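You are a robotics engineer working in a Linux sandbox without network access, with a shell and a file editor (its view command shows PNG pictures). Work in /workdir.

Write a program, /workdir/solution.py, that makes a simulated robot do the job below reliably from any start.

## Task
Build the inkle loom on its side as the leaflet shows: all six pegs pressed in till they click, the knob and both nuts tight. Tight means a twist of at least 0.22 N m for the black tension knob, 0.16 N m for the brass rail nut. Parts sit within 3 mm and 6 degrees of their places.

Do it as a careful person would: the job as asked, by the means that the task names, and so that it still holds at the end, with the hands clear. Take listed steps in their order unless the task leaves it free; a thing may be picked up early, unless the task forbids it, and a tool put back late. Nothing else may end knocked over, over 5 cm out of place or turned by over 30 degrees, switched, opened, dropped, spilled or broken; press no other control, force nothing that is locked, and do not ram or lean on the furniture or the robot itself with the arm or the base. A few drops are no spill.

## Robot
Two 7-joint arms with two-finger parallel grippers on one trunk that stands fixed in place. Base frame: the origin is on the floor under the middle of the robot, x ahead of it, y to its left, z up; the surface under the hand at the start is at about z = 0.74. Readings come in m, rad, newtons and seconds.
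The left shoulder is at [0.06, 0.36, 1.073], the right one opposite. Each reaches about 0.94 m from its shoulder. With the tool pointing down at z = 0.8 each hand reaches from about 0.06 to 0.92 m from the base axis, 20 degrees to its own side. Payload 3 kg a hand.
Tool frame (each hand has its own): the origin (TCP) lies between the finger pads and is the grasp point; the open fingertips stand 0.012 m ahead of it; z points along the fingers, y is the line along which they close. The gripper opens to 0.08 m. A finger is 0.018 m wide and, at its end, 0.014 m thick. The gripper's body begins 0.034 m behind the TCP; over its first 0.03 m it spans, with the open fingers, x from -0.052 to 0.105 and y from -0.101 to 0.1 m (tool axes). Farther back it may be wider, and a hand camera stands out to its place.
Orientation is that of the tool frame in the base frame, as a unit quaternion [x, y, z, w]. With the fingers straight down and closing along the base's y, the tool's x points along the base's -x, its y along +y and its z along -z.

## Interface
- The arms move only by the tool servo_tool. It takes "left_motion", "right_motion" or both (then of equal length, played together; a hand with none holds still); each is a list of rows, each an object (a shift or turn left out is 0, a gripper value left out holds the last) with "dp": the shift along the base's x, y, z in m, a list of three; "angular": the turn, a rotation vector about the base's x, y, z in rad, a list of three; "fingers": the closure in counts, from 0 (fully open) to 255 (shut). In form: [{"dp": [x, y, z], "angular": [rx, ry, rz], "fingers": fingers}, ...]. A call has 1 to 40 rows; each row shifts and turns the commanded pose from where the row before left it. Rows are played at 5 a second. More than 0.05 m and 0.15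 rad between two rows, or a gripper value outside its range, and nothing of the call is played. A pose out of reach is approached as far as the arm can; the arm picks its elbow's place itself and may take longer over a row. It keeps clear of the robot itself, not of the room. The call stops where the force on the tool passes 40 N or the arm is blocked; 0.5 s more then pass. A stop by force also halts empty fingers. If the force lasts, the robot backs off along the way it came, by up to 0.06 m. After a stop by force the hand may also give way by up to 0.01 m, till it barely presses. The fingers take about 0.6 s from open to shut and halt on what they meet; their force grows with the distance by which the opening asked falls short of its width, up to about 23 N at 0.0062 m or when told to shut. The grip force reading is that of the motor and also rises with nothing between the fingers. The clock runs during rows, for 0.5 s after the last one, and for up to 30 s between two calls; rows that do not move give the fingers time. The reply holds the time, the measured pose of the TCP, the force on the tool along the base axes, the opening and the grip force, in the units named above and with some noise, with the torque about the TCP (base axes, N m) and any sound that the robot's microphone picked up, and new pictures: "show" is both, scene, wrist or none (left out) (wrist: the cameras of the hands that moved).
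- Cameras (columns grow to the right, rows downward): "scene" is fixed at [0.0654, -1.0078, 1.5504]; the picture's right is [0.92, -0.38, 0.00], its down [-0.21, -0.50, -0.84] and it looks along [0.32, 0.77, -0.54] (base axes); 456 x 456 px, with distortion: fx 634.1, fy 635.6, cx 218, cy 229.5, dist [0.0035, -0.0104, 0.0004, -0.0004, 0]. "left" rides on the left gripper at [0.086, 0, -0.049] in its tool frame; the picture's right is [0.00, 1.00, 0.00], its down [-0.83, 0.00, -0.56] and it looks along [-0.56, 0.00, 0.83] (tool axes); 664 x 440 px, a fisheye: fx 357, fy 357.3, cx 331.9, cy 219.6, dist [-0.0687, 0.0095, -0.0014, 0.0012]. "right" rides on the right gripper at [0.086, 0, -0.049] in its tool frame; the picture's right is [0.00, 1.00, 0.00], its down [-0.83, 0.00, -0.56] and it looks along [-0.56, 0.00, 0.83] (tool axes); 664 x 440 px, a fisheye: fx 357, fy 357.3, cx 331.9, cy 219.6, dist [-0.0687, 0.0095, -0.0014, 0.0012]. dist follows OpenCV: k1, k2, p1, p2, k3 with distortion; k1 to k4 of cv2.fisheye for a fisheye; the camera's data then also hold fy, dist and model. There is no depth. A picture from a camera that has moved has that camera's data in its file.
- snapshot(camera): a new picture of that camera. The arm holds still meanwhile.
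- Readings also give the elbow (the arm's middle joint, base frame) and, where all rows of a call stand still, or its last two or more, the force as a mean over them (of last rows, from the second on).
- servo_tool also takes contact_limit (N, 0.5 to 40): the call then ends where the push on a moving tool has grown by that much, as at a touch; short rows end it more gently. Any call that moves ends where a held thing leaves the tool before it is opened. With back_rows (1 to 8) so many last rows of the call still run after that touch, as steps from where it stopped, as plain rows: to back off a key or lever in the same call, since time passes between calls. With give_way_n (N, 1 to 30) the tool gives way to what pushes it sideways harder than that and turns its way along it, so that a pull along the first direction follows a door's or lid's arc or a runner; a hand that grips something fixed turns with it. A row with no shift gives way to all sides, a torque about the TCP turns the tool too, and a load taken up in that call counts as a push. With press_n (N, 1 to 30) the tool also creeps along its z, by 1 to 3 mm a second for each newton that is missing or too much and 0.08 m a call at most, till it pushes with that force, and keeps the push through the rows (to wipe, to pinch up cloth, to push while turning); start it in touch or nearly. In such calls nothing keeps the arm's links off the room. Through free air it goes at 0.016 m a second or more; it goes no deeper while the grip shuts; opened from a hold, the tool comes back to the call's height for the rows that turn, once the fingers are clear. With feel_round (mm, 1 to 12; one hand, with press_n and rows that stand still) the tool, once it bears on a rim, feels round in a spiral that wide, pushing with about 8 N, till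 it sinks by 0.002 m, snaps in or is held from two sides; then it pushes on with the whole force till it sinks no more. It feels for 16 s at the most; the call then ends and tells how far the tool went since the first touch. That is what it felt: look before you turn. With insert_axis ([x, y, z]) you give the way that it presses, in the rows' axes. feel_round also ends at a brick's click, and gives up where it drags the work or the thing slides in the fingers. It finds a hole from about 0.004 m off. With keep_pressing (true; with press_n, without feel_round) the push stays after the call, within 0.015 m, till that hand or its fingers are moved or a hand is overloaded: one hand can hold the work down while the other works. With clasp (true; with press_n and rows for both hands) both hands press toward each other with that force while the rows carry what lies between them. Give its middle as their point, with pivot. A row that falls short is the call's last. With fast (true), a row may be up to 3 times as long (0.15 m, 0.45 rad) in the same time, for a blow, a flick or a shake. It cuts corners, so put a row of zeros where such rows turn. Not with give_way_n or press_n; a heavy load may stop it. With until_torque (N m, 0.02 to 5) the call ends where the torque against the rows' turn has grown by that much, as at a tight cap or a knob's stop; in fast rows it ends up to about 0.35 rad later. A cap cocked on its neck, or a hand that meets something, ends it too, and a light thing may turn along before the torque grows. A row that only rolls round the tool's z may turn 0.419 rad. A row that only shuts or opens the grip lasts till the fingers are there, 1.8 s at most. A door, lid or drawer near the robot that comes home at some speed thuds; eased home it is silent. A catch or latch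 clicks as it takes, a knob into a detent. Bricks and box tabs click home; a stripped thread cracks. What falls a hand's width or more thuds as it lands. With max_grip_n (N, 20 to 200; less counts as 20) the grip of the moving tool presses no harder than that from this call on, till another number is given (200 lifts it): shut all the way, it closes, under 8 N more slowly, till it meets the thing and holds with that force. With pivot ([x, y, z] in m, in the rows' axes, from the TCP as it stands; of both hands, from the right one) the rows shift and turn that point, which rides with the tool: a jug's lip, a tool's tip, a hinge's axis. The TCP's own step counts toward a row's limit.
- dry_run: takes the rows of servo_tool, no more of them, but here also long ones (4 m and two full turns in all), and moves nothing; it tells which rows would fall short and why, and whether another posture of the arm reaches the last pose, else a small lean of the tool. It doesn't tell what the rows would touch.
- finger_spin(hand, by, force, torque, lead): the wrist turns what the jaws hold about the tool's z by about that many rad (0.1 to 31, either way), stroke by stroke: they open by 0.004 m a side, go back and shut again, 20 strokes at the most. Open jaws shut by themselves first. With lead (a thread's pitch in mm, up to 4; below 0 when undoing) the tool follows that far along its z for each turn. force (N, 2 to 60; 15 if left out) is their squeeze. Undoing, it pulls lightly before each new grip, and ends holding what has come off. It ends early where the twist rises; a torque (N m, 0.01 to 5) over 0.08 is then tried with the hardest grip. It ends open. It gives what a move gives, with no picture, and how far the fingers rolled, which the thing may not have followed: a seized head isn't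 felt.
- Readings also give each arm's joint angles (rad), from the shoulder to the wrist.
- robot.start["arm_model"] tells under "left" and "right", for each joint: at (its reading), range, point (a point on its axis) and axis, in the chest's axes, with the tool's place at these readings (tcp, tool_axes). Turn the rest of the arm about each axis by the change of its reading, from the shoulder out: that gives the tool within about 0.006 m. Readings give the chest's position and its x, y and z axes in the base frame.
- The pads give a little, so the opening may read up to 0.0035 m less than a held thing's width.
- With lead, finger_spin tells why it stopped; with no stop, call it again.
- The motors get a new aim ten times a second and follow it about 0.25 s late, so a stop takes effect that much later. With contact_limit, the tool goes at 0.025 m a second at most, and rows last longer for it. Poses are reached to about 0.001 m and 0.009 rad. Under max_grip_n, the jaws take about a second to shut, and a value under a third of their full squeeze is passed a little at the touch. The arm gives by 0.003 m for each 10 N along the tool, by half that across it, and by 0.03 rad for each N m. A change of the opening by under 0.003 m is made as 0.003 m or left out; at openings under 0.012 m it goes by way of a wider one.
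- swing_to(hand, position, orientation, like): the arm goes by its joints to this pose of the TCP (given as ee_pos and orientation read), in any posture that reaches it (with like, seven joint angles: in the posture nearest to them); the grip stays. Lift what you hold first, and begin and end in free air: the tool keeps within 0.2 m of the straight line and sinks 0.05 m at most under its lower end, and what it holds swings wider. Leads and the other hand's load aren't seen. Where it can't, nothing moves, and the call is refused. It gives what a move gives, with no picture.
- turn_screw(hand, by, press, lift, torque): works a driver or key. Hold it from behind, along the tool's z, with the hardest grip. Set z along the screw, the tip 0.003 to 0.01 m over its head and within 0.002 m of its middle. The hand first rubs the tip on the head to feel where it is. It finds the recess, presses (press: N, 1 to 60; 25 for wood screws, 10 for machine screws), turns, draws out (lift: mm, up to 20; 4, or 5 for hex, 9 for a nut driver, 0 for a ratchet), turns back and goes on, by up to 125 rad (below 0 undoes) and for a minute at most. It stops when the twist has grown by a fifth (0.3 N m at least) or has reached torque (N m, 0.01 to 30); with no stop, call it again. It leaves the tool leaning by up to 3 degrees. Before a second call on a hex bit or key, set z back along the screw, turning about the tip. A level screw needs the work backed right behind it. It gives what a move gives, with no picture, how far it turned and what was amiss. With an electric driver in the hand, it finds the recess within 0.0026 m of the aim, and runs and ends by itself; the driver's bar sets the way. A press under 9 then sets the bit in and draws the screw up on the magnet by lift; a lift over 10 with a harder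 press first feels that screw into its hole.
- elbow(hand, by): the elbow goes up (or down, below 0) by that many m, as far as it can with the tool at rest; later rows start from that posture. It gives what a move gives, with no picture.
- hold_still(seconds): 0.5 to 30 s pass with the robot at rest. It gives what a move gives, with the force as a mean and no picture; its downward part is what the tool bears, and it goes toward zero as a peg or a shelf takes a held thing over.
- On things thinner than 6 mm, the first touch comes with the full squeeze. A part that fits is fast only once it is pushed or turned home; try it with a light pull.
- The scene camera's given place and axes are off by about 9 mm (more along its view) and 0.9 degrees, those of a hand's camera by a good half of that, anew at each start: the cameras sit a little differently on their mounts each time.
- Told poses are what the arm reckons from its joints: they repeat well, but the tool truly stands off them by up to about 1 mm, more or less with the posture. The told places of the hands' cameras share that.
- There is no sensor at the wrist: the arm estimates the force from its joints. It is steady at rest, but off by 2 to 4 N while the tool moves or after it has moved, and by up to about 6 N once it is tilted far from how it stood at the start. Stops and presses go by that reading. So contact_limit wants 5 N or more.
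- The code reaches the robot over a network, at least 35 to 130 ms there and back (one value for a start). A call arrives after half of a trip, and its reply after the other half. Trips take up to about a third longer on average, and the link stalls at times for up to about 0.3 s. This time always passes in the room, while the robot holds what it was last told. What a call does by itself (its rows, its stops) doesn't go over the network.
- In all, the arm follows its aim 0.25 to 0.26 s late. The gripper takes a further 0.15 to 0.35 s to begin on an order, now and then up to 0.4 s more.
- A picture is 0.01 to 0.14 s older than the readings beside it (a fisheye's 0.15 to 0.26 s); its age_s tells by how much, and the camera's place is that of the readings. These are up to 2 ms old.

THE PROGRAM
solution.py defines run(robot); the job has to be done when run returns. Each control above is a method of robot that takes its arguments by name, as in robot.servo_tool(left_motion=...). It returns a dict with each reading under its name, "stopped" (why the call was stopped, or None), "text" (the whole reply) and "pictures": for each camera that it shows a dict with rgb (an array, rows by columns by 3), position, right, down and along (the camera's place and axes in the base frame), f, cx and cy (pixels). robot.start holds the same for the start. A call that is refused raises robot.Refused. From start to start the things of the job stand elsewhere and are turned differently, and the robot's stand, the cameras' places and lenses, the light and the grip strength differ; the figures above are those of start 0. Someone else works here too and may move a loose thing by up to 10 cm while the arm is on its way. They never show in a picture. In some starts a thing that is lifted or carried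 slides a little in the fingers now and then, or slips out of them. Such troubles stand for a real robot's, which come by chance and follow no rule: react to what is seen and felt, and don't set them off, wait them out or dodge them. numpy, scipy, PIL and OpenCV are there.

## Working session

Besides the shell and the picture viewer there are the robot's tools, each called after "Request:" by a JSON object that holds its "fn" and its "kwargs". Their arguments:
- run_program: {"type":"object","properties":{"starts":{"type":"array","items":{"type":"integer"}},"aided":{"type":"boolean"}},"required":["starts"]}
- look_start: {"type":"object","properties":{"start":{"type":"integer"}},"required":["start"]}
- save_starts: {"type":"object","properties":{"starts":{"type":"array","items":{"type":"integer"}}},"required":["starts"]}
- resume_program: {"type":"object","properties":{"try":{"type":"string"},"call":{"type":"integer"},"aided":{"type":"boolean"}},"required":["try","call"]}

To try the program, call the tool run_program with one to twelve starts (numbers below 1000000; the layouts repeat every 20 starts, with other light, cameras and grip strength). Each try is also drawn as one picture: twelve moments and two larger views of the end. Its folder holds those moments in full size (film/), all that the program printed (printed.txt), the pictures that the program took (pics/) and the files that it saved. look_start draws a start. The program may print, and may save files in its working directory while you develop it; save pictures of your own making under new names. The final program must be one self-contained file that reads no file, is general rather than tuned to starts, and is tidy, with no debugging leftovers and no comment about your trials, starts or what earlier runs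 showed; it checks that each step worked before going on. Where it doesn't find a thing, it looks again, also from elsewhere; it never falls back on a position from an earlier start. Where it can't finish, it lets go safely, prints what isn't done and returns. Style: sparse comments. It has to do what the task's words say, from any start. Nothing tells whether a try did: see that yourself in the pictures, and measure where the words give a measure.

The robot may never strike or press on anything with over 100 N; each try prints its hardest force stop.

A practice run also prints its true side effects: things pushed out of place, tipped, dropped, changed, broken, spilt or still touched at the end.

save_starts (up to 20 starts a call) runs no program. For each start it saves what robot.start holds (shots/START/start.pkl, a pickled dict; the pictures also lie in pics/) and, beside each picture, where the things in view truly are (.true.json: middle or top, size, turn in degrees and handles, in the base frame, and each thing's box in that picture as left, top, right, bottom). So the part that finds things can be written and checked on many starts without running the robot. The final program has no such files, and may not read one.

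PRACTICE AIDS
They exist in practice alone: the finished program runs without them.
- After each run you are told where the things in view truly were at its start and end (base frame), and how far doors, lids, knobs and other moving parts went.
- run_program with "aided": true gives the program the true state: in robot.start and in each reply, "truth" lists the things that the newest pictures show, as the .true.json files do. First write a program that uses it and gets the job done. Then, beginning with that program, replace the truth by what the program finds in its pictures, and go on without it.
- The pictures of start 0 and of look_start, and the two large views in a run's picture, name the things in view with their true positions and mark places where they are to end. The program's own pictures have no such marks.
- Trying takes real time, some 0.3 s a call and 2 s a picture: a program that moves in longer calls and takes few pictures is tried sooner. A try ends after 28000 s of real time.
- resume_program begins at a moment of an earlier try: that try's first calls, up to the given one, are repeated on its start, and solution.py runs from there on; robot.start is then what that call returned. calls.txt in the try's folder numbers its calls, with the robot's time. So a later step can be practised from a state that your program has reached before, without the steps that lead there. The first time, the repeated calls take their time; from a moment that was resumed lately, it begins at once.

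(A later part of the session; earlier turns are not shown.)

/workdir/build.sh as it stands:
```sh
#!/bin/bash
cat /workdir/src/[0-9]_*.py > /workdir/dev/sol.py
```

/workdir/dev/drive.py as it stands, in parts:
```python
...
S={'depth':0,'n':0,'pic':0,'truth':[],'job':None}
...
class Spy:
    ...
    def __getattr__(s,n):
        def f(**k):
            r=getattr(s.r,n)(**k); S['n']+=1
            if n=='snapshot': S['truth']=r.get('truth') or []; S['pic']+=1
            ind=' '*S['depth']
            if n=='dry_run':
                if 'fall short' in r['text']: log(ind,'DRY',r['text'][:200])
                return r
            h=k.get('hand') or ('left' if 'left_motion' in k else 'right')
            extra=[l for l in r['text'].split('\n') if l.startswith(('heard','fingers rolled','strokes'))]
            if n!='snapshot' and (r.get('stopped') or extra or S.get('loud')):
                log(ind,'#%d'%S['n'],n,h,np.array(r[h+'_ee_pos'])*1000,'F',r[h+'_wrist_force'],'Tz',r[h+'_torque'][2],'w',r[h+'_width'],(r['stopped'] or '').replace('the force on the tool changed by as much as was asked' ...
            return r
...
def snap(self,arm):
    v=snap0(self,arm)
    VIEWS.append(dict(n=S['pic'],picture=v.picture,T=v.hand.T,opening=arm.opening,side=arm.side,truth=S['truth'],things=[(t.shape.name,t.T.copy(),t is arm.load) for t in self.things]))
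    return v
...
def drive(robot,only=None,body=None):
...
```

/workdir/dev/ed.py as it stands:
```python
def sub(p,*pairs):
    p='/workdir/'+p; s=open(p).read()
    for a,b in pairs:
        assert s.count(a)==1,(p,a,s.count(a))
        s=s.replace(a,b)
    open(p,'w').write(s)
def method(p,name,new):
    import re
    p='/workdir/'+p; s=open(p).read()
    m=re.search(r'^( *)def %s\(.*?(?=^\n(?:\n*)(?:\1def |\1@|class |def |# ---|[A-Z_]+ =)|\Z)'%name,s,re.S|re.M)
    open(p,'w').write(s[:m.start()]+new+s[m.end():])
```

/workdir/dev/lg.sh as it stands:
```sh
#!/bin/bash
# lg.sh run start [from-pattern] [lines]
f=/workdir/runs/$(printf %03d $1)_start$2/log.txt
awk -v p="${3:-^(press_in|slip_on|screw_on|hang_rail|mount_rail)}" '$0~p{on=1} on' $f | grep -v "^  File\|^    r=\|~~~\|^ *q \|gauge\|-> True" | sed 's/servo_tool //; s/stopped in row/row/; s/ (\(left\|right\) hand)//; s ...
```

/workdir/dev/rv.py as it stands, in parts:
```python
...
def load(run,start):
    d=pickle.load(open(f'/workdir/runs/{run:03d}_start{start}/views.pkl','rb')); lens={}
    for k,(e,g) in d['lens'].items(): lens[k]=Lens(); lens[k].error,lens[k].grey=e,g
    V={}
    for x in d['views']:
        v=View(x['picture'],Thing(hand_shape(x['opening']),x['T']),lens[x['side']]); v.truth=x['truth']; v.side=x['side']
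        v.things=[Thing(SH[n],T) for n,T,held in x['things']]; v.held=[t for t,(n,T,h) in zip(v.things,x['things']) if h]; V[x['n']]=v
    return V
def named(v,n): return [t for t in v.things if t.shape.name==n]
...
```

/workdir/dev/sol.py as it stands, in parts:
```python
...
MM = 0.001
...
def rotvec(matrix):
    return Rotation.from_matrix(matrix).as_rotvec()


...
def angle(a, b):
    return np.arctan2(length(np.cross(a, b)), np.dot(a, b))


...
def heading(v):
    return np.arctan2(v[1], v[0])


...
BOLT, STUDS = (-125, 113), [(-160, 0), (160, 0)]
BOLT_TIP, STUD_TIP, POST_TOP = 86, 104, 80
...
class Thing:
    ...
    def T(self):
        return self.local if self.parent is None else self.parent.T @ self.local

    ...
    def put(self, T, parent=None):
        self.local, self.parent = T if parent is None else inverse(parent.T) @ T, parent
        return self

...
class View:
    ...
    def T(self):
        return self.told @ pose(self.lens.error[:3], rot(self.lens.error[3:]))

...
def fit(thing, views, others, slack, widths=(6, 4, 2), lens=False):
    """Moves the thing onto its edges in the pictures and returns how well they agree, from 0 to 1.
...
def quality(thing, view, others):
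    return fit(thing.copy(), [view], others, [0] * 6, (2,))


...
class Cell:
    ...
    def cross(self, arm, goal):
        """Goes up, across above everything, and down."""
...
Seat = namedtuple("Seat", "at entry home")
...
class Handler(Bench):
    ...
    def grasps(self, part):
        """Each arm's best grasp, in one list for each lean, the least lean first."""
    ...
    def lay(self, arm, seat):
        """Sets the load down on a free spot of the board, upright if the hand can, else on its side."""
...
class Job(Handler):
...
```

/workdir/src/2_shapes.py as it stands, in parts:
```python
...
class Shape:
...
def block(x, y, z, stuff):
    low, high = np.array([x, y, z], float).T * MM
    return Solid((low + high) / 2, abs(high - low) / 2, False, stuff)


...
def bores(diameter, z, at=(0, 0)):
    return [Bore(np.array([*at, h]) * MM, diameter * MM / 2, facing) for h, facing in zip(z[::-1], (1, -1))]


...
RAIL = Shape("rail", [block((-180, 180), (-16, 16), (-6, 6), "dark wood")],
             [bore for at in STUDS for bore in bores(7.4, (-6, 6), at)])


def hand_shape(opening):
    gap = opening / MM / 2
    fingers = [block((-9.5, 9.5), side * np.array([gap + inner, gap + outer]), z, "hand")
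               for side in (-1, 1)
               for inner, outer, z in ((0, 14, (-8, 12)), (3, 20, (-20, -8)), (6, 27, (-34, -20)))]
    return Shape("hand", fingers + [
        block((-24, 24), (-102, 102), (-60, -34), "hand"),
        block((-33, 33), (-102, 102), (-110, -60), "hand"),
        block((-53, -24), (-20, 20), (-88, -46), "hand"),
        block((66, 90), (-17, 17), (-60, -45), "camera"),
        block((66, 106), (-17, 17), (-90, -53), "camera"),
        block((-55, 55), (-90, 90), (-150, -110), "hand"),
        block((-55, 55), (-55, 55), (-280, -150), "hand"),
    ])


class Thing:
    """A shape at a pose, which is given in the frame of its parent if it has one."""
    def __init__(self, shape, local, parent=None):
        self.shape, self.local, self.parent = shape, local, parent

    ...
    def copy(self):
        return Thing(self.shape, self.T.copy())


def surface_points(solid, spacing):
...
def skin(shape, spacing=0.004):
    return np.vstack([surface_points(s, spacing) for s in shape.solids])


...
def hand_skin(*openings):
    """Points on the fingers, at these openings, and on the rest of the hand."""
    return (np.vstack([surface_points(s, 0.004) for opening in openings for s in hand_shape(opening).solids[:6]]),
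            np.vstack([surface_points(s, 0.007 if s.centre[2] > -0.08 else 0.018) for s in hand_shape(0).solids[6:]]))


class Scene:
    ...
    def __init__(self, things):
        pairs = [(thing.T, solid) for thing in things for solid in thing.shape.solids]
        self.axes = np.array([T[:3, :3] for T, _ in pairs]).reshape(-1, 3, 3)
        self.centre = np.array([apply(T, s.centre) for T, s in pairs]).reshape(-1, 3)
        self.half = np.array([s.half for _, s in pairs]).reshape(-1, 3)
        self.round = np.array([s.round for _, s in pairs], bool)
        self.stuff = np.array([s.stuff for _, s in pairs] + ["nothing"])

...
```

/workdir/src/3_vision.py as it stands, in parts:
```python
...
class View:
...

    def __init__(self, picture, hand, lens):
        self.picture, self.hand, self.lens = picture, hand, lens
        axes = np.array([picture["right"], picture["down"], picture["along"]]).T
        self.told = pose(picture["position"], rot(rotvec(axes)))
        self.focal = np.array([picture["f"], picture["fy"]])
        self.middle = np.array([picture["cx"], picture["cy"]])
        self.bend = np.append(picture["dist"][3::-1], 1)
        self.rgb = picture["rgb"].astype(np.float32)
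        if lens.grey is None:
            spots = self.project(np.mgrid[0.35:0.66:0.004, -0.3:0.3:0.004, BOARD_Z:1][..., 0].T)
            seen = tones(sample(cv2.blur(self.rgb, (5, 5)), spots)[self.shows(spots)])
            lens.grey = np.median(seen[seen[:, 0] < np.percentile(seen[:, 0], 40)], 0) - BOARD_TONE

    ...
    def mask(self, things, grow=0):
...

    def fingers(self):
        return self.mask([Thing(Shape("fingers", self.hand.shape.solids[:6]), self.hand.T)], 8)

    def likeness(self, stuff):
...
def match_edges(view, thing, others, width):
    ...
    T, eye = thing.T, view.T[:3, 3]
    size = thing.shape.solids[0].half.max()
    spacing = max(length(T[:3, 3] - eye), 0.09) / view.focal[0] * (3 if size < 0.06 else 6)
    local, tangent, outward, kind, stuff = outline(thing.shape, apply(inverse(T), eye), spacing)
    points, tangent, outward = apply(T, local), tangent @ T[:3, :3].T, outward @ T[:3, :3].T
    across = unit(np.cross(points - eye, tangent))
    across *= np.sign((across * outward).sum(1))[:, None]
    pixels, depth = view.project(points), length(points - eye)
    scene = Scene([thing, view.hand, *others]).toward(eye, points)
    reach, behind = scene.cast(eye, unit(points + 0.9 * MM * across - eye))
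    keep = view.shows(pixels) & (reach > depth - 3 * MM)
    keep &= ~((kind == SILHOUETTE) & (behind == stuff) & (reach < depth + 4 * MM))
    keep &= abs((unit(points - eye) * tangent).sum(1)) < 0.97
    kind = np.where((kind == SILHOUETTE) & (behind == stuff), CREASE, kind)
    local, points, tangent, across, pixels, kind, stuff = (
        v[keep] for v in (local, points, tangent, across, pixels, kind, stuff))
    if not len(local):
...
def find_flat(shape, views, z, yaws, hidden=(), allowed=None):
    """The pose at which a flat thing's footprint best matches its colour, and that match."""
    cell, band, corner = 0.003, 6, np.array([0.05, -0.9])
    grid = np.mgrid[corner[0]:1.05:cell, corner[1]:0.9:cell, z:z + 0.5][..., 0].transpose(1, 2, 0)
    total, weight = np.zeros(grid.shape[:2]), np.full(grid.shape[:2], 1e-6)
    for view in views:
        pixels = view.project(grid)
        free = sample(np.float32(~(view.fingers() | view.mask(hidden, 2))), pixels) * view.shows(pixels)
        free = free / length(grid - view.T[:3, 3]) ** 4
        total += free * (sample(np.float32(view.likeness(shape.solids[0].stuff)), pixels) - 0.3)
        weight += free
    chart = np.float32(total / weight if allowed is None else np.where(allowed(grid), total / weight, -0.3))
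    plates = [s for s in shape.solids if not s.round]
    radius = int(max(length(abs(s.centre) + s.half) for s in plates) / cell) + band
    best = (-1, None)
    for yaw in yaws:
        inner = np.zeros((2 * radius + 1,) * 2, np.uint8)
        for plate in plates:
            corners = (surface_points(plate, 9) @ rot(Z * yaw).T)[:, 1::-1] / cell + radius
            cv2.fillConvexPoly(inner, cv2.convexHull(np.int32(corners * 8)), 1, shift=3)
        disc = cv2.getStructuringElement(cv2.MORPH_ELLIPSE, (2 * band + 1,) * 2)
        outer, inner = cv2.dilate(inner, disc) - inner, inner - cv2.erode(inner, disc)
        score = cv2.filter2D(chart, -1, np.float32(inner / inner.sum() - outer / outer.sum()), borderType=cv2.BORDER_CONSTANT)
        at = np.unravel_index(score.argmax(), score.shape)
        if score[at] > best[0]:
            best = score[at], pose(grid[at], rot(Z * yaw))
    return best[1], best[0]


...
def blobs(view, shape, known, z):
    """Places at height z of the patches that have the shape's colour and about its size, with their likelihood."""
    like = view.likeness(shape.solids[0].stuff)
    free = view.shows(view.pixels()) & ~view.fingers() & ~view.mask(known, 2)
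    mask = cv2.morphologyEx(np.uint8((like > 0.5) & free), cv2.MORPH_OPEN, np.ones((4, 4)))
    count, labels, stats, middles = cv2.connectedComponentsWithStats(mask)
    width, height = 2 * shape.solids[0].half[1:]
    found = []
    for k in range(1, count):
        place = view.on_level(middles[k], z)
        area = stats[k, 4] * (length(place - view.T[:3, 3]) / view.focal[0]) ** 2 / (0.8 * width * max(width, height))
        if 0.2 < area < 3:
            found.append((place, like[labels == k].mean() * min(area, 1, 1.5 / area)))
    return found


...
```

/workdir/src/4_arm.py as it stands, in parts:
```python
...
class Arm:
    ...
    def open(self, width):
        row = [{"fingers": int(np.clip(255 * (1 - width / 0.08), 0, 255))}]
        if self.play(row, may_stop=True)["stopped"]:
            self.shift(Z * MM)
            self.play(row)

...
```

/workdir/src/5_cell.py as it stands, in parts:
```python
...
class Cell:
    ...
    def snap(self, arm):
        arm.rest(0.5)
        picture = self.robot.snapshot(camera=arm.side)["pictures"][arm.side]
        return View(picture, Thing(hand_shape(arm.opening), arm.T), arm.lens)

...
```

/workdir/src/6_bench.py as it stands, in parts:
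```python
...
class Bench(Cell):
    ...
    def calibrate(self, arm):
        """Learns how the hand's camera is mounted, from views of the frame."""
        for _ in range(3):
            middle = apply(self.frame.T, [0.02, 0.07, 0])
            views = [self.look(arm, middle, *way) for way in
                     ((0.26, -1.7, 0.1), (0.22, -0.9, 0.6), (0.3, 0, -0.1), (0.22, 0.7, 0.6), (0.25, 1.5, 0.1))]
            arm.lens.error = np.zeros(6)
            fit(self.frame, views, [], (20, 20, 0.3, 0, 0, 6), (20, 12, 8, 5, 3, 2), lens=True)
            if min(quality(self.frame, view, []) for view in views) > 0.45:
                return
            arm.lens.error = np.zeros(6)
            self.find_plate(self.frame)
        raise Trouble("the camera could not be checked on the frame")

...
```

```bash
cd /workdir && dev/lg.sh 20 2 "" 170 | grep -v "recognise \(washer\|knob\|sleeve\)"
```

```text
slip_on rail (0, 0) #151p25
 fetch rail (0, 0) #151p25
  find_rail #151p25
   match rail #161p27
    fit rail q0.56 moved [ 1. 1.4 -0. ] turn [-0. -0. -0.3] err[ 1. -4.6 4. ] tilt 0.0/31 p27
   fit_best rail q0.90 moved [-2. 5.8 -0.7] turn [-29.1 1.2] err[-1. 1.2 3.3] tilt 30.5/31 p27
  pick rail right yaw1.69 pitch0.07 lean0.00 local[-0.5 3.5 6. ] m0.08 #161p27
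   fit rail q0.81 moved [ 0.7 -0.2 -3.7] turn [ 1.8 -1.4 0.2] err[-0.3 1. -0.4] tilt 31.9/31 p29
    #185 right [271.6 160. 781.2] F [1.6, 1.2, -0.3] Tz 0.13 w 0.045 row 3: touch
    #186 right [271.3 160.2 781.1] F [1.7, 0.4, -0.2] Tz 0.09 w 0.045 row 2: touch
   TROUBLE the fingers missed the rail [#195 p29]
recover #195p29
 find_plate frame #195p29
  match frame #204p30
slip_on rail (0, 0) #204p30
 fetch rail (0, 0) #204p30
  find_rail #204p30
   match rail #214p32
    fit rail q0.55 moved [ 0.4 1.5 -0. ] turn [-0. -0. -0.4] err[ 0.4 -4.5 4. ] tilt 0.0/31 p32
   fit_best rail q0.89 moved [-1.6 6.1 -2.5] turn [-28.8 0.9] err[-1.2 1.6 1.5] tilt 30.2/31 p32
  pick rail right yaw1.69 pitch0.06 lean0.00 local[-0.5 4.2 7.3] m0.02 #214p32
   fit rail q0.80 moved [ 0.5 -1.4 -2. ] turn [ 1.7 -1.7 0.1] err[-0.7 0.2 -0.5] tilt 31.9/31 p34
    #238 right [271.1 159. 780.4] F [0.9, 1.3, 2.0] Tz -0.09 w 0.045 row 3: touch
    #239 right [270.9 159.2 780.4] F [0.9, 1.2, 2.3] Tz -0.07 w 0.045 row 2: touch
    #247 right [273.6 159.5 782.6] F [3.2, -0.7, -0.8] Tz -0.03 w 0.0 row 1: the force on the tool passed its limit 
   TROUBLE the fingers missed the rail [#250 p34]
recover #250p34
 find_plate frame #250p34
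  match frame #259p35
slip_on rail (0, 0) #259p35
 fetch rail (0, 0) #259p35
  find_rail #259p35
   match rail #269p37
    fit rail q0.60 moved [-0.2 -5.3 -0. ] turn [-0. -0. 0.4] err[-1.2 -6.3 12. ] tilt 0.0/26 p37
   fit_best rail q0.86 moved [-0.1 6.9 -4.8] turn [-24.6 2.7] err[-1.3 0.6 7.2] tilt 25.6/26 p37
  pick rail right yaw1.59 pitch0.05 lean0.00 local[-0.4 3.7 7.7] m0.02 #269p37
   fit rail q0.56 moved [ 0.6 -0.9 -6.1] turn [ 2.7 -0.1 0.1] err[-0.7 -0.2 1.1] tilt 25.6/26 p39
    #287 right [259.6 166.1 771.4] F [-0.6, 1.5, -0.6] Tz 0.02 w 0.0454 row 5: touch
 engage_rail right (0, 0) #296p39
  fit_best rail q0.91 moved [-0.2 -0. -1.8] turn [ 0.4 -0.1] err[ 0.2 -0.3 -0.6] tilt 0.4/3 p40
  fit frame q0.63 moved [ 3.3 -3.3 -0.4] turn [-0. 0. 1.4] err[-0.1 -0.3 -0.9] tilt 0.0/0 p40
  fit_best rail q0.91 moved [-0.3 -0.1 0.1] turn [-0.2 -0.2] err[-0. -0.1 0. ] tilt 0.3/2 p41
  #308 right [422.8 -3.8 870.4] F [1.2, 1.5, 0.1] Tz 0.26 w 0.031 row 7: touch
  #309 right [422.8 -3.8 870.4] F [0.9, 1.1, 0.9] Tz 0.23 w 0.031 row 2: touch
  fit frame q0.63 moved [-0.1 -0. -0.2]  err[-0.3 -0.3 -1.1] tilt 0.0/0 p42
  fit_best rail q0.83 moved [-0.2 0. 86.7] turn [ 0. -0.1] err[-0.1 -0.4 0.1] tilt 0.1/0 p42
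  -> 0.720
screw_on nut (-160, 0) #313p42
 fetch nut (-160, 0) #313p42
  find nut #313p42
   examine nut #313p42
    recognise nut q0.82 [ 563. -224.9 761.1] err[-0. -0.9 0.1] tilt 0.0/0
  pick nut right yaw0.00 pitch0.00 lean0.00 local[0. 0. 4.] m0.23 #324p44
   fit nut q0.80 moved [0.1 0. 0.3]  err[ 0. -0.9 0.4] tilt 0.0/0 p46
 engage right (-160, 0) #348p46
  fit_best nut q0.68 moved [ 0.6 -1.1 0. ] turn [-1. -0.5] err[-0.3 -0.4 -0.3] tilt 1.1/0 p47
  fit frame q0.69 moved [-0.3 -0.6 0.4] turn [ 0. -0. 0.1] err[-0.6 -0.8 -0.7] tilt 0.0/0 p47
  #361 right [389.1 153.6 881.6] F [1.8, 1.2, 1.6] Tz 0.26 w 0.023 row 3: touch
  #362 finger_spin right [390.3 153.4 879.5] F [0.7, 1.3, -0.1] Tz 0.18 w 0.036 fingers rolled: 12.566 strokes: 5
  fit frame q0.69 moved [ 0.2 -0.2 -0. ] turn [ 0. 0. -0.] err[-0.4 -1. -0.8] tilt 0.0/0 p48
  fit_best nut q0.67 moved [-31.5 156.6 107.4] turn [-0.8 -0.1] err[ 0.6 -0.5 0.1] tilt 0.8/0 p48
  -> 3.910
  #371 finger_spin right [390.4 151.7 877.8] F [0.0, 0.4, -0.1] Tz 0.4 w 0.0364 fingers rolled: 12.566 strokes: 5
  fit frame q0.68 moved [ 0.3 -2.2 0.2]  err[-1.1 -1.1 -0.6] tilt 0.0/0 p49
  fit_best nut q0.67 moved [-31.6 156.7 105.4] turn [-0.7 -0.2] err[-0.3 -0.6 0.3] tilt 0.8/0 p49
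  -> 1.937
  #379 finger_spin right [390.6 149.9 876.2] F [1.2, 2.6, 0.4] Tz 0.39 w 0.0364 fingers rolled: 12.566 strokes: 5
  fit frame q0.60 moved [ 0. -1.5 -0.2] turn [0. 0. 0.1] err[-1.1 -0.5 -0.8] tilt 0.0/0 p50
  fit_best nut q0.63 moved [-31.9 156.5 103.4] turn [-0.6 0. ] err[-0.5 -1.3 0. ] tilt 0.6/0 p50
  -> -0.128
  #383 finger_spin right [390.3 149.2 876.2] F [0.5, 2.7, 0.3] Tz 0.22 w 0.0371 the twist at the wrist rose to the torque asked for fingers rolled: 1.
  fit frame q0.52 moved [ 0.2 -0.7 -0. ] turn [0. 0. 0.1] err[-0.9 -1. -0.9] tilt 0.0/0 p51
  fit_best nut q0.60 moved [-32.3 156.7 103.5] turn [-0.8 -0.1] err[ 0.3 -0.7 0.1] tilt 0.8/0 p51
  -> 0.043
  fit frame q0.63 moved [-0.2 0.1 0.1] turn [ 0. -0. 0.1] err[-1.1 -0.9 -0.8] tilt 0.0/0 p52
  fit_best nut q0.78 moved [-32.6 156.9 103.3] turn [ 0.1 -0.6] err[-0.2 -0.4 -0. ] tilt 0.6/0 p52
  -> -0.203
screw_on nut (160, 0) #388p52
 fetch nut (160, 0) #388p52
  find nut #388p52
   examine nut #388p52
    recognise nut q0.60 [ 527.6 -373.8 752.6] err[-0.7 -0.9 0.6] tilt 90.0/90
  pick nut right yaw1.65 pitch-0.55 lean1.02 local[2.1 0. 3.4] m0.09 #399p54
   fit nut q0.61 moved [0.5 0.3 0.2] turn [ 0.3 0. -0.5] err[-0.1 -0.6 0.8] tilt 90.3/90 p56
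  lay right (160, 0) #429p56
   set_down right #429p56
     #437 right [ 473.9 -266.2 766.2] F [2.1, 1.1, -2.0] Tz 0.41 w 0.023 row 7: touch
     #438 right [ 473.9 -266.3 766.2] F [2.2, 1.0, -2.1] Tz 0.44 w 0.023 row 1: touch
  find nut #441p56
   examine nut #441p56
    recognise nut q0.68 [ 473.5 -266.5 762.3] err[ 0.3 -0.6 0.3] tilt 90.0/90
  pick nut right yaw1.29 pitch-0.55 lean1.02 local[2.1 0. 3.4] m-0.25 #453p58
   fit nut q0.67 moved [0. 0.1 0. ] turn [ 0.3 -0.1 1.9] err[ 0.2 -0.5 0.3] tilt 90.3/90 p60
  lay right (160, 0) #483p60
   set_down right #483p60
     #495 right [ 474.2 -264.7 767.1] F [1.3, 1.5, -0.4] Tz 0.37 w 0.0227 row 7: touch
     #496 right [ 474.2 -264.8 767. ] F [0.9, 1.7, -0.4] Tz 0.36 w 0.0227 row 1: touch
  find nut #499p60
   examine nut #499p60
    recognise nut q0.66 [ 473.9 -265.4 762.1] err[-0.3 -0.5 0.1] tilt 90.0/90
  pick nut right yaw1.30 pitch-0.55 lean1.02 local[2.1 0. 3.4] m-0.22 #511p62
   fit nut q0.68 moved [ 0.2 0.2 -0. ] turn [ 1.5 -0.5 2. ] err[-0.2 -0.3 0.2] tilt 91.6/90 p64
  lay right (160, 0) #537p64
   set_down right #537p64
     #549 right [ 456.6 -285.4 764.9] F [-0.9, 1.1, 0.5] Tz 0.46 w 0.023 row 7: touch
     #550 right [ 456.6 -285.4 764.9] F [-1.2, 1.1, 0.6] Tz 0.46 w 0.023 row 1: touch
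  find nut #553p64
   examine nut #553p64
    recognise nut q0.80 [ 456.8 -287.1 761.3] err[-0.2 -1.1 0.3] tilt 0.0/0
  pick nut right yaw1.31 pitch0.00 lean0.00 local[0. 0. 4.] m0.10 #565p66
   fit nut q0.76 moved [-0.1 0. -0. ] turn [ 0. -0. 0.] err[-0.3 -1.1 0.3] tilt 0.0/0 p68
 engage right (160, 0) #584p68
  fit_best nut q0.73 moved [ 0.2 0.6 -0.4] turn [ 0.1 -0.8] err[ 0.8 -0.3 -0.7] tilt 0.8/0 p69
  fit frame q0.59 moved [ 1.4 0.8 -0.3] turn [ 0. 0. -0.1] err[ 0.3 -0.2 -1.2] tilt 0.0/0 p69
   #598 right [ 455.9 -164.7 882.2] F [1.1, 0.2, 0.9] Tz 0.26 w 0.0227 row 6: touch
   #599 right [ 455.8 -164.7 882.2] F [0.5, 0.6, 1.2] Tz 0.27 w 0.0227 row 1: touch
  #600 right [ 455.8 -164.7 882.2] F [1.5, 0.8, 1.1] Tz 0.26 w 0.0227 row 2: touch
  #601 finger_spin right [ 453.3 -166.6 881.5] F [-0.6, 2.7, 1.4] Tz 0.1 w 0.036 fingers rolled: 12.566 strokes: 5
  fit frame q0.65 moved [-2.1 -2.4 0.7] turn [-0. -0. -0.5] err[ 0.3 -1.1 -0.5] tilt 0.0/0 p70
  fit_best nut q0.63 moved [ 31. -157.4 107.3] turn [-0. 0.9] err[-0.3 -1.5 0.3] tilt 0.9/0 p70
  -> 3.798
  #610 finger_spin right [ 452.3 -166.5 878.9] F [1.1, 0.4, 0.3] Tz -0.04 w 0.0364 fingers rolled: 12.566 strokes: 6
  fit frame q0.61 moved [-0.6 0.1 -0.2] turn [ 0. 0. -0.2] err[ 0.8 -0.3 -0.7] tilt 0.0/0 p71
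  fit_best nut q0.67 moved [ 31.2 -156.5 105.2] turn [-0. -1.3] err[ 0.3 -0.3 0.1] tilt 1.3/0 p71
  -> 1.724
  #615 finger_spin right [ 450.8 -167. 876. ] F [2.8, -0.4, 1.0] Tz 0.19 w 0.0364 fingers rolled: 12.566 strokes: 6
  fit frame q0.62 moved [-0.7 -0.9 -0.2] turn [ 0. 0. -0.2] err[ 0.1 -0.5 -0.8] tilt 0.0/0 p72
  fit_best nut q0.62 moved [ 30.5 -156.7 103.3] turn [-0.1 -0.8] err[-0.1 -0.5 0. ] tilt 0.8/0 p72
  -> -0.153
  #624 finger_spin right [ 450.6 -166.6 874.6] F [1.2, 1.1, 1.1] Tz 0.41 w 0.036 the twist at the wrist rose to the torque asked for fingers rolled: 2
  fit frame q0.57 moved [-0.1 0.4 0.1] turn [ 0. 0. -0.1] err[ 0. -0.2 -0.7] tilt 0.0/0 p73
  fit_best nut q0.50 moved [ 30. -156.9 103.5] turn [ 0.9 -0.6] err[-0.7 -0.3 0.3] tilt 1.0/0 p73
  -> 0.031
  fit frame q0.54 moved [ 0.2 -0.2 -0.1] turn [ 0. 0. -0.] err[ 0.2 -0.4 -0.8] tilt 0.0/0 p74
  fit_best nut q0.77 moved [ 30.2 -157.3 103.5] turn [-0.4 -0.3] err[-0.3 -0.9 0.2] tilt 0.5/0 p74
  -> 0.003
END real 1418 s cpu 34 s calls 632 pics 74
```

```bash
cd /workdir && ls runs/020_start2 runs/020_start2/film | head -40; cat runs/020_start2/printed.txt | head; sed -n '429,441p' runs/020_start2/calls.txt | cut -c1-260; nproc; free -g
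```

```text
runs/020_start2:
calls.txt
film
film.png
log.txt
pics
printed.txt
solution.py
views.pkl

runs/020_start2/film:
00_0s.png
01_34s.png
02_67s.png
03_107s.png
04_151s.png
05_216s.png
06_333s.png
07_485s.png
08_706s.png
09_828s.png
10_1009s.png
11_1128s.png
Trying again: the fingers missed the rail
Trying again: the fingers missed the rail
429 674.5 s servo_tool
430 677.3 s servo_tool
431 677.4 s dry_run
432 678.8 s servo_tool
433 679.8 s servo_tool
434 684.0 s servo_tool
435 684.8 s servo_tool
436 685.6 s servo_tool
437 687.8 s servo_tool
438 688.8 s servo_tool
439 689.6 s servo_tool
440 690.8 s servo_tool
441 692.4 s servo_tool
2
               total        used        free      shared  buff/cache   available
Mem:               3           0           3           0           0           3
Swap:              0           0           0
```

```bash
cd /workdir/dev && python3 rv.py next 20:11:3,4,5,6,7,8
```

```text
(no output)
```

View /workdir/dev/a.png

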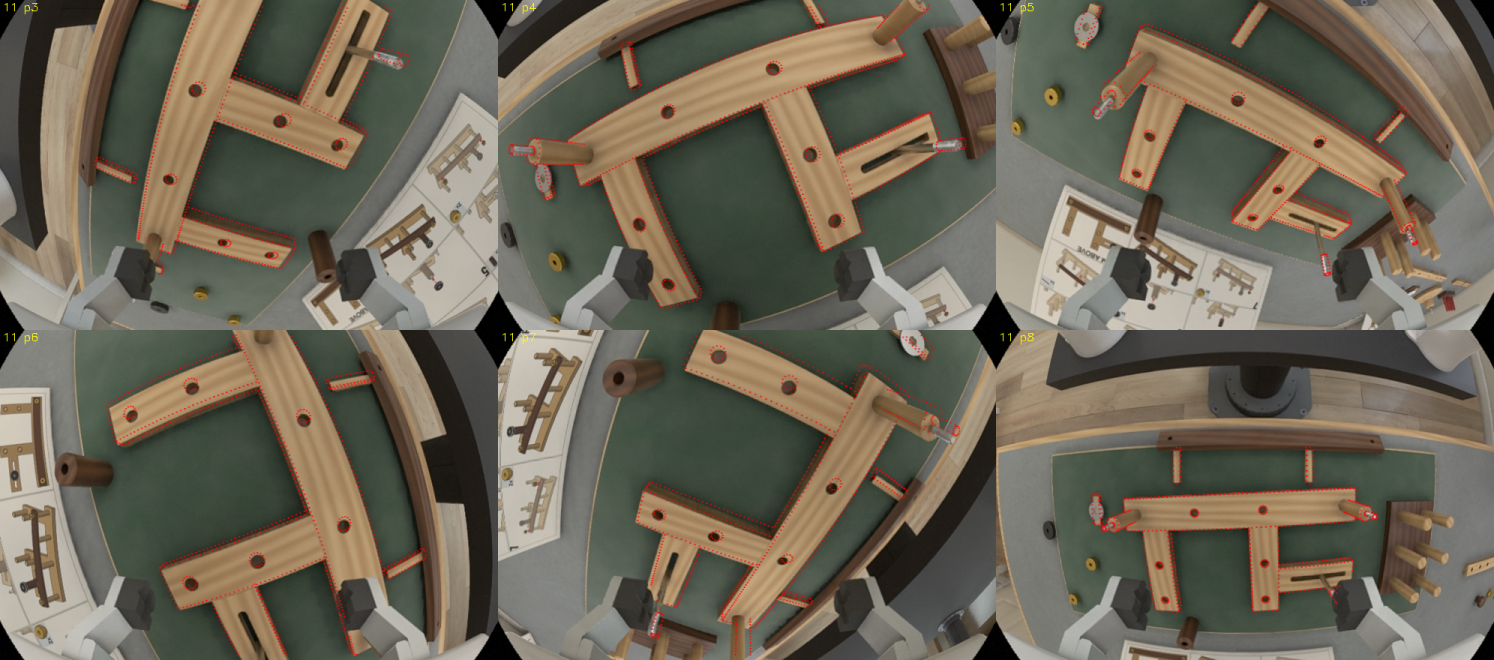

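```bash
cd /workdir/dev && cat > t1.py <<'E'
from rv import *
V=load(20,'11')
for n in (1,3,5,7,8,13,19):
    print(n,[ (t['centre'],t['yaw']) for t in V[n].truth if t['name']=='loom frame'], V[n].hand.T[:3,3])
for rng in (range(3,8),range(9,14)):
    views=[V[n] for n in rng]; f=named(views[0],'frame')[0].copy()
    for widths in ((20,12,8,5,3,2),(20,12,8,8,5,5,3,3,2,2)):
        views[0].lens.error=np.zeros(6); g=f.copy()
        q=fit(g,views,[],(20,20,0.3,0,0,6),widths,lens=True)
        print(q,views[0].lens.error*[1000,1000,1000,57,57,57],[round(quality(g,v,[]),2) for v in views])
        for v in views:
            h=g.copy(); q=fit(h,[v],[],(5,5,5,0,0,2),(6,4,2)); print('   ',round(q,2),(h.position-g.position)*1000,np.degrees(rotvec(h.T[:3,:3]@g.T[:3,:3].T))[2])
E
python3 t1.py
```

```text
1 [([0.492, -0.076, 0.812], -87.0)] [0.543 0.    1.063]
3 [([0.492, -0.076, 0.812], -87.0)] [ 0.476 -0.056  0.939]
5 [([0.492, -0.076, 0.812], -87.0)] [ 0.406 -0.148  0.958]
7 [([0.492, -0.076, 0.812], -87.0)] [ 0.511 -0.13   0.93 ]
8 [([0.492, -0.076, 0.812], -87.0)] [ 0.417 -0.071  1.063]
13 [([0.492, -0.076, 0.812], -87.0)] [ 0.511 -0.13   0.929]
19 [([0.492, -0.076, 0.812], -87.0)] [ 0.51  -0.131  0.93 ]
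0.6262124522964558 [-2.    -2.152 -3.793  0.078  0.954 -1.114] [0.72, 0.76, 0.0, 0.48, 0.68]
    0.8 [-0.138  0.306  0.553] -0.15960372519105934
    0.89 [0.11  2.025 0.076] 0.16481842232556015
    0.0 [0. 0. 0.] 0.0
    0.55 [-0.587  0.24  -1.059] -0.16507725568636158
    0.69 [ 0.251 -0.016  0.412] 0.05913006433851175
0.6390490705712654 [ 0.687 -0.129 -4.027  0.365  0.26  -0.273] [0.52, 0.35, 0.42, 0.58, 0.69]
    0.65 [-0.127 -1.778 -0.696] -0.1296401485687131
    0.53 [ 1.023 -1.645 -0.232] -0.024087611123464144
    0.68 [ 1.105 -1.746 -0.236] 0.06551791130342467
    0.61 [-0.277 -0.293 -0.659] 0.0810848906882173
    0.7 [0.263 0.026 0.599] 0.018235550536669146
0.6101332063152897 [ 2.906 -0.693 -3.242  0.302 -0.201  0.514] [0.55, 0.41, 0.37, 0.54, 0.69]
    0.64 [ 0.047 -1.607 -0.924] -0.0933118430450564
    0.55 [ 0.625 -1.374 -0.081] 0.07702721705439938
    0.62 [ 1.363 -1.472 -0.154] 0.022738245108300865
    0.61 [-0.665 -0.54  -0.789] 0.20222206441942053
    0.7 [ 0.156 -0.012  0.274] 0.0360138365993245
0.6010460432604733 [-1.459 -1.843 -3.667  0.144  0.808 -0.931] [0.7, 0.78, 0.61, 0.48, 0.68]
    0.73 [-0.192  0.162  0.891] -0.09807898489785659
    0.89 [-0.243  1.201  0.771] -0.017821756383528457
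    0.63 [ 0.36  -0.263 -0.215] 0.07946603363645324
    0.56 [-0.677  0.112 -0.942] -0.08757472238820543
    0.69 [ 0.254 -0.039  0.319] 0.06181197319472374
```

```bash
cd /workdir && python3 - <<'E'
import sys; sys.path.insert(0,'dev')
from ed import *
sub('src/2_shapes.py',('''def hand_shape(opening):
    gap = opening / MM / 2
    fingers = [block((-9.5, 9.5), side * np.array([gap + inner, gap + outer]), z, "hand")
               for side in (-1, 1)
               for inner, outer, z in ((0, 14, (-8, 12)), (3, 20, (-20, -8)), (6, 27, (-34, -20)))]
    return Shape("hand", fingers + [
        block((-24, 24), (-102, 102), (-60, -34), "hand"),
        block((-33, 33), (-102, 102), (-110, -60), "hand"),
        block((-53, -24), (-20, 20), (-88, -46), "hand"),
        block((66, 90), (-17, 17), (-60, -45), "camera"),
        block((66, 106), (-17, 17), (-90, -53), "camera"),
        block((-55, 55), (-90, 90), (-150, -110), "hand"),
        block((-55, 55), (-55, 55), (-280, -150), "hand"),
    ])
''','''GRIPPER = Shape("gripper", [block(*spans, "plain") for spans in (
    ((-24, 24), (-102, 102), (-60, -34)), ((-33, 33), (-102, 102), (-110, -60)), ((-53, -24), (-20, 20), (-88, -46)),
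    ((66, 90), (-17, 17), (-60, -45)), ((66, 106), (-17, 17), (-90, -53)),
    ((-55, 55), (-90, 90), (-150, -110)), ((-55, 55), (-55, 55), (-280, -150)))])


def finger_shape(opening):
    gap = opening / MM / 2
    return Shape("fingers", [block((-9.5, 9.5), side * np.array([gap + inner, gap + outer]), z, "plain") for side in (-1, 1)
                             for inner, outer, z in ((0, 14, (-8, 12)), (3, 20, (-20, -8)), (6, 27, (-34, -20)))])
'''),('''bores(7.4, (-6, 6), at)])


GRIPPER''','''bores(7.4, (-6, 6), at)])
GRIPPER'''),('''    return (np.vstack([surface_points(s, 0.004) for opening in openings for s in hand_shape(opening).solids[:6]]),
            np.vstack([surface_points(s, 0.007 if s.centre[2] > -0.08 else 0.018) for s in hand_shape(0).solids[6:]]))''',
'''    return (np.vstack([skin(finger_shape(opening)) for opening in openings]),
            np.vstack([surface_points(s, 0.007 if s.centre[2] > -0.08 else 0.018) for s in GRIPPER.solids]))'''))
sub('src/3_vision.py',('''    def __init__(self, picture, hand, lens):
        self.picture, self.hand, self.lens = picture, hand, lens''','''    def __init__(self, picture, fingers, lens):
        self.fingers, self.lens = fingers, lens'''),('''    def fingers(self):
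        return self.mask([Thing(Shape("fingers", self.hand.shape.solids[:6]), self.hand.T)], 8)
''','''    def hidden(self, things):
        return self.mask([self.fingers], 8) | self.mask(things, 2)
'''),('view.hand, *others','view.fingers, *others'),('~(view.fingers() | view.mask(hidden, 2))','~view.hidden(hidden)'),('~view.fingers() & ~view.mask(known, 2)','~view.hidden(known)'))
sub('src/5_cell.py',('Thing(hand_shape(arm.opening), arm.T)','Thing(finger_shape(arm.opening), arm.T)'))
sub('dev/drive.py',("picture=v.picture,T=v.hand.T","picture=S['picture'],T=v.fingers.T"),("if n=='snapshot': S['truth']","if n=='snapshot': S['picture']=r['pictures'][k['camera']]; S['truth']"))
sub('dev/rv.py',('hand_shape','finger_shape'))
sub('dev/dl.py',('hand_shape','finger_shape'))
E
./build.sh; cd dev; sed -i 's/V\[n\].hand.T/V[n].fingers.T/' t1.py; python3 t1.py
```

```text
1 [([0.492, -0.076, 0.812], -87.0)] [0.543 0.    1.063]
3 [([0.492, -0.076, 0.812], -87.0)] [ 0.476 -0.056  0.939]
5 [([0.492, -0.076, 0.812], -87.0)] [ 0.406 -0.148  0.958]
7 [([0.492, -0.076, 0.812], -87.0)] [ 0.511 -0.13   0.93 ]
8 [([0.492, -0.076, 0.812], -87.0)] [ 0.417 -0.071  1.063]
13 [([0.492, -0.076, 0.812], -87.0)] [ 0.511 -0.13   0.929]
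19 [([0.492, -0.076, 0.812], -87.0)] [ 0.51  -0.131  0.93 ]
0.6105074721821946 [ 0.503 -3.399 -3.699 -0.137  0.412 -0.544] [0.7, 0.57, 0.66, 0.45, 0.65]
    0.71 [ 0.007  0.003 -0.49 ] -0.04093862764028157
    0.58 [ 0.08   0.096 -0.102] -0.01644529991552435
    0.69 [ 0.231 -0.371  0.144] -0.016888936887515978
    0.59 [-1.016 -0.102 -0.798] 0.0163722681586963
    0.69 [ 0.23  -0.118  0.727] 0.0880347410430216
0.6098314019489817 [ 0.522 -3.425 -3.701 -0.144  0.411 -0.551] [0.7, 0.57, 0.66, 0.45, 0.65]
    0.71 [ 0.009  0.001 -0.487] -0.04092681996266352
    0.58 [ 0.075  0.104 -0.107] -0.016777261470352904
    0.69 [ 0.217 -0.361  0.15 ] -0.018808598700233624
    0.59 [-1.038 -0.098 -0.807] 0.015548032971490523
    0.69 [ 0.208 -0.127  0.727] 0.08761847460319402
0.5925536506614192 [ 0.933 -3.231 -3.6   -0.12   0.306 -0.384] [0.68, 0.57, 0.6, 0.44, 0.66]
    0.69 [ 0.033 -0.03  -0.639] -0.03241672072059239
    0.58 [0.056 0.036 0.039] -0.020783477375016013
    0.63 [ 0.326 -0.254  0.146] -0.022706215512837455
    0.59 [-1.077 -0.087 -0.913] 0.05932241968487118
    0.68 [ 0.205 -0.138  0.518] 0.07696686610020768
0.5921879936548247 [ 0.968 -3.251 -3.608 -0.126  0.301 -0.384] [0.68, 0.57, 0.61, 0.44, 0.66]
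    0.7 [ 0.032 -0.032 -0.635] -0.031706585307727186
    0.58 [0.054 0.04  0.034] -0.01978651373577465
    0.63 [ 0.311 -0.248  0.152] -0.0248657769221914
    0.59 [-1.097 -0.084 -0.921] 0.06086936815689457
    0.68 [ 0.186 -0.146  0.519] 0.07701551455739329
```

```bash
cd /workdir && sed -i 's/if min(quality(self.frame, view, \[\]) for view in views) > 0.45:/if min(quality(self.frame, view, []) for view in views) > SEEN:/' src/6_bench.py && ./build.sh && awk '/^screw_on/{on=1} on' runs/020_start4/log.txt | cut -c1-150 | grep -v "recognise \(nut\|wash\|sle\)" | head -40; grep -A3 calibrate runs/020_start4/log.txt | cut -c1-120
```

```text
screw_on knob (-125, 113) [#193 p25 t224]
 fetch knob (-125, 113) [#193 p25 t224]
  find knob [#193 p25 t224]
   examine knob [#193 p25 t224]
    recognise knob q0.55 [ 655.1 -211.   761.5] err[1.1 1.  0.5] tilt 0.0/0
    -> True
  pick knob right yaw0.26 pitch0.00 lean-0.00 local[0. 0. 4.] m0.15 [#205 p27 t238]
   fit knob q0.55 moved [ 1.   0.1 -1.2] turn [-0.  0.  0.] err[ 2.2  1.1 -0.7] tilt 0.0/0 p29
   q knob 0.00
   q knob 0.55
   TROUBLE the knob is not where it was [#219 p29]
recover [#219 p29 t259]
 find_plate frame [#219 p29 t259]
  match frame [#228 p30 t273]
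   fit frame q0.59 moved [ 1.5  1.5 -0. ] turn [-0. -0. -2.] err[ 1.5 -0.5 -0.5] tilt 0.0/0 p30
   -> True
screw_on knob (-125, 113) [#228 p30 t273]
 fetch knob (-125, 113) [#228 p30 t273]
  find knob [#228 p30 t273]
   examine knob [#228 p30 t273]
    recognise knob q0.57 [ 655.4 -211.5  761.6] err[1.4 0.5 0.6] tilt 0.0/0
    -> True
  pick knob right yaw0.26 pitch0.00 lean0.00 local[0. 0. 4.] m0.15 [#242 p32 t290]
   fit knob q0.54 moved [ 0.7  0.6 -0.5] turn [-0.  0. -0.] err[2.1 1.1 0.1] tilt 0.0/0 p34
   q knob 0.00
   q knob 0.54
   TROUBLE the knob is not where it was [#256 p34]
recover [#256 p34 t311]
 find_plate frame [#256 p34 t311]
  match frame [#265 p35 t322]
   fit frame q0.60 moved [ 1.6  1.5 -0. ] turn [-0. -0. -2.] err[ 1.6 -0.5 -0.5] tilt 0.0/0 p35
   -> True
screw_on knob (-125, 113) [#265 p35 t322]
 fetch knob (-125, 113) [#265 p35 t322]
  find knob [#265 p35 t322]
   examine knob [#265 p35 t322]
    recognise knob q0.61 [ 656.  -210.6  760.3] err[ 2.   1.4 -0.7] tilt 0.0/0
    -> True
  pick knob right yaw0.26 pitch0.00 lean-0.00 local[0. 0. 4.] m0.15 [#279 p37 t341]
   fit knob q0.55 moved [ 0.  -0.6  0.4] turn [-0.  0. -0.] err[2.  0.8 0.4] tilt 0.0/0 p39
 calibrate right [#13 p2 t11]
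  fit frame q0.67 moved [-6.4  5.1 -0.1] turn [-0.   0.  -0.5] err[ 1.3  0.3 -0.4] tilt 0.0/0 p7
  q frame 0.72
  q frame 0.62
--
 calibrate left [#48 p8 t47]
  fit frame q0.59 moved [-0.3 -1.2 -0. ] turn [0.  0.  0.4] err[ 1.1 -0.5 -0.4] tilt 0.0/0 p13
  q frame 0.56
  q frame 0.54
```

```bash
cd /workdir/dev && python3 rv.py next 20:2:26,27,28,29 && grep -n "rail" ../runs/020_start2/log.txt | head -0; python3 - <<'E'
from rv import *
V=load(20,'2')
for n in (26,29,31,34,36,39):
    print(n,[ (t['centre'],t['yaw'],t['tilt']) for t in V[n].truth if t['name'] in('dark side rail','loom frame','green project board')])
E
```

```text
26 [([0.492, 0.011, 0.812], -78.0, 0), ([0.272, 0.159, 0.76], 95.0, 31), ([0.435, 0.027, 0.748], -90.0, 0)]
29 [([0.492, 0.011, 0.812], -78.0, 0), ([0.272, 0.159, 0.76], 95.0, 31), ([0.435, 0.027, 0.748], -90.0, 0)]
31 [([0.492, 0.011, 0.812], -78.0, 0), ([0.272, 0.159, 0.76], 95.0, 31), ([0.435, 0.027, 0.748], -90.0, 0)]
34 [([0.492, 0.011, 0.812], -78.0, 0), ([0.272, 0.159, 0.76], 95.0, 31), ([0.435, 0.027, 0.748], -90.0, 0)]
36 [([0.492, 0.011, 0.812], -78.0, 0), ([0.261, 0.166, 0.752], 90.0, 26), ([0.435, 0.027, 0.748], -90.0, 0)]
39 [([0.492, 0.011, 0.812], -78.0, 0), ([0.261, 0.166, 0.752], 90.0, 26), ([0.435, 0.027, 0.748], -90.0, 0)]
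```

View /workdir/dev/a.png

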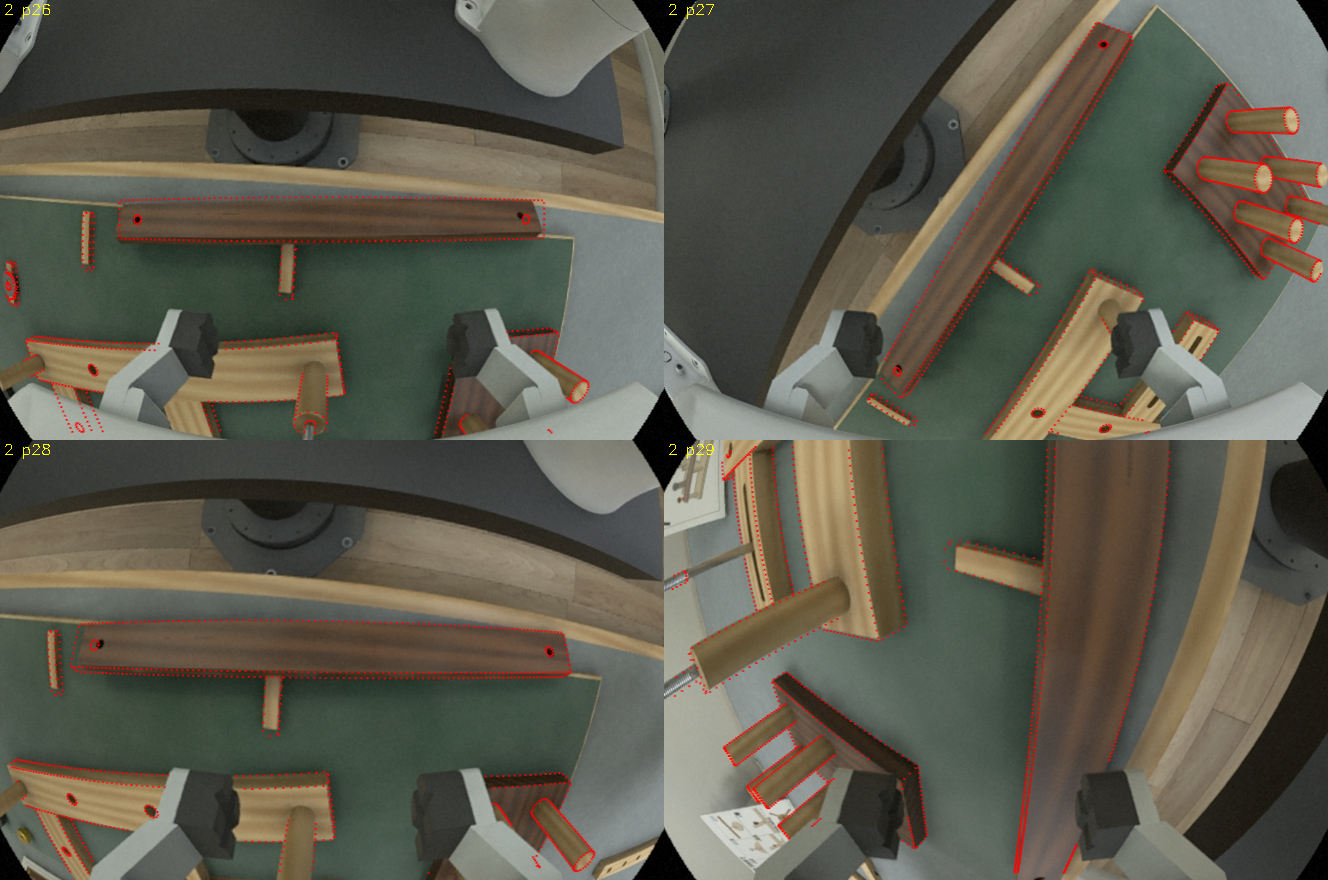

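```bash
cd /workdir/dev && ls ../shots | head -30 | tr '\n' ' '; cat > off.py <<'E'
from rv import *
class Fake:
    class Refused(Exception): pass
    def __init__(s,start): s.start=pickle.load(open(f'/workdir/shots/{int(start)%20}/start.pkl','rb'))
def job_at(V,n,start):
    j=Job(Fake(start)); v=V[n]
    j.board.put(v.things[0].T)
    for t,s in zip(j.things[2:],v.things[2:]): t.put(s.T)
    return j
E
cat > t2.py <<'E'
from off import *
V=load(20,'2'); j=job_at(V,59,2)
nut=j.nuts[1]; print(nut.position,nut.axis)
for gs in j.grasps(nut):
    for g in gs: print(g.arm.side,round(g.lean,2),np.arcsin(g.hand[2,0]).round(2),g.local[:3,3]*1000,round(g.merit,2))
g=[g for gs in j.grasps(nut) for g in gs if g.arm.side=='right'][0]
arm=g.arm; arm.load=nut.put(arm.T@g.local,arm)
j.set_down=lambda arm,T:print('set',T[:3,3],np.arcsin(T[2,0]),heading(np.cross(T[:3,1],Z)),np.degrees(angle((T@nut.local)[:3,2],Z)))
r0=j.rate
def rate(arm,poses,*a):
    m=r0(arm,poses,*a); print(arm.side,poses[0][:3,3],round(np.arcsin(poses[0][2,0]),2),m.max()); return m
j.rate=rate
j.lay(arm,Seat(STUDS[1],STUD_TIP + 11.5, POST_TOP + 23.5))
E
python3 t2.py
```

```text
0 1 10 11 12 13 14 15 16 17 18 19 2 3 4 5 6 7 8 9 [ 0.473 -0.266  0.762] [-0.28 -0.96 -0.  ]
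right 1.02 -0.55 [2.091 0.    3.41 ] -0.25
right -1.07 0.5 [-1.918  0.     3.51 ] -0.15
right 1.17 -0.4 [1.558 0.    3.684] 0.1
left -1.32 0.25 [-0.99   0.     3.876] -0.74
right -1.32 0.25 [-0.99   0.     3.876] -0.34
right 1.37 -0.2 [0.795 0.    3.92 ] 0.3
left -1.57 0.0 [0. 0. 4.] -0.33
right 1.57 0.0 [0. 0. 4.] 0.31
left -1.77 -0.2 [1.391 0.    6.86 ] -0.39
right 1.82 0.25 [-2.87   0.    11.239] -0.43
left [ 0.455 -0.165  0.876] 0.0 0.7433260657856865
right [ 0.455 -0.165  0.876] 0.0 0.48134150963357036
right [ 0.478 -0.263  0.764] 0.9 -1.0
right [ 0.478 -0.303  0.764] 0.9 -1.0
right [ 0.538 -0.223  0.764] 0.9 -1.0
right [ 0.458 -0.243  0.764] 0.9 -1.0
right [ 0.498 -0.263  0.764] 0.9 -1.0
right [ 0.518 -0.243  0.764] 0.9 -1.0
right [ 0.558 -0.183  0.764] 0.9 -1.0
right [ 0.498 -0.223  0.764] 0.9 -1.0
right [0.398 0.217 0.764] 0.9 -1.0
right [ 0.498 -0.023  0.764] 0.9 -1.0
right [ 0.477 -0.263  0.766] 0.7 -1.0
right [ 0.477 -0.303  0.766] 0.7 0.8893103767139984
set [ 0.477 -0.305  0.766] 0.7 -0.5235987755982994 18.380275608675383
```

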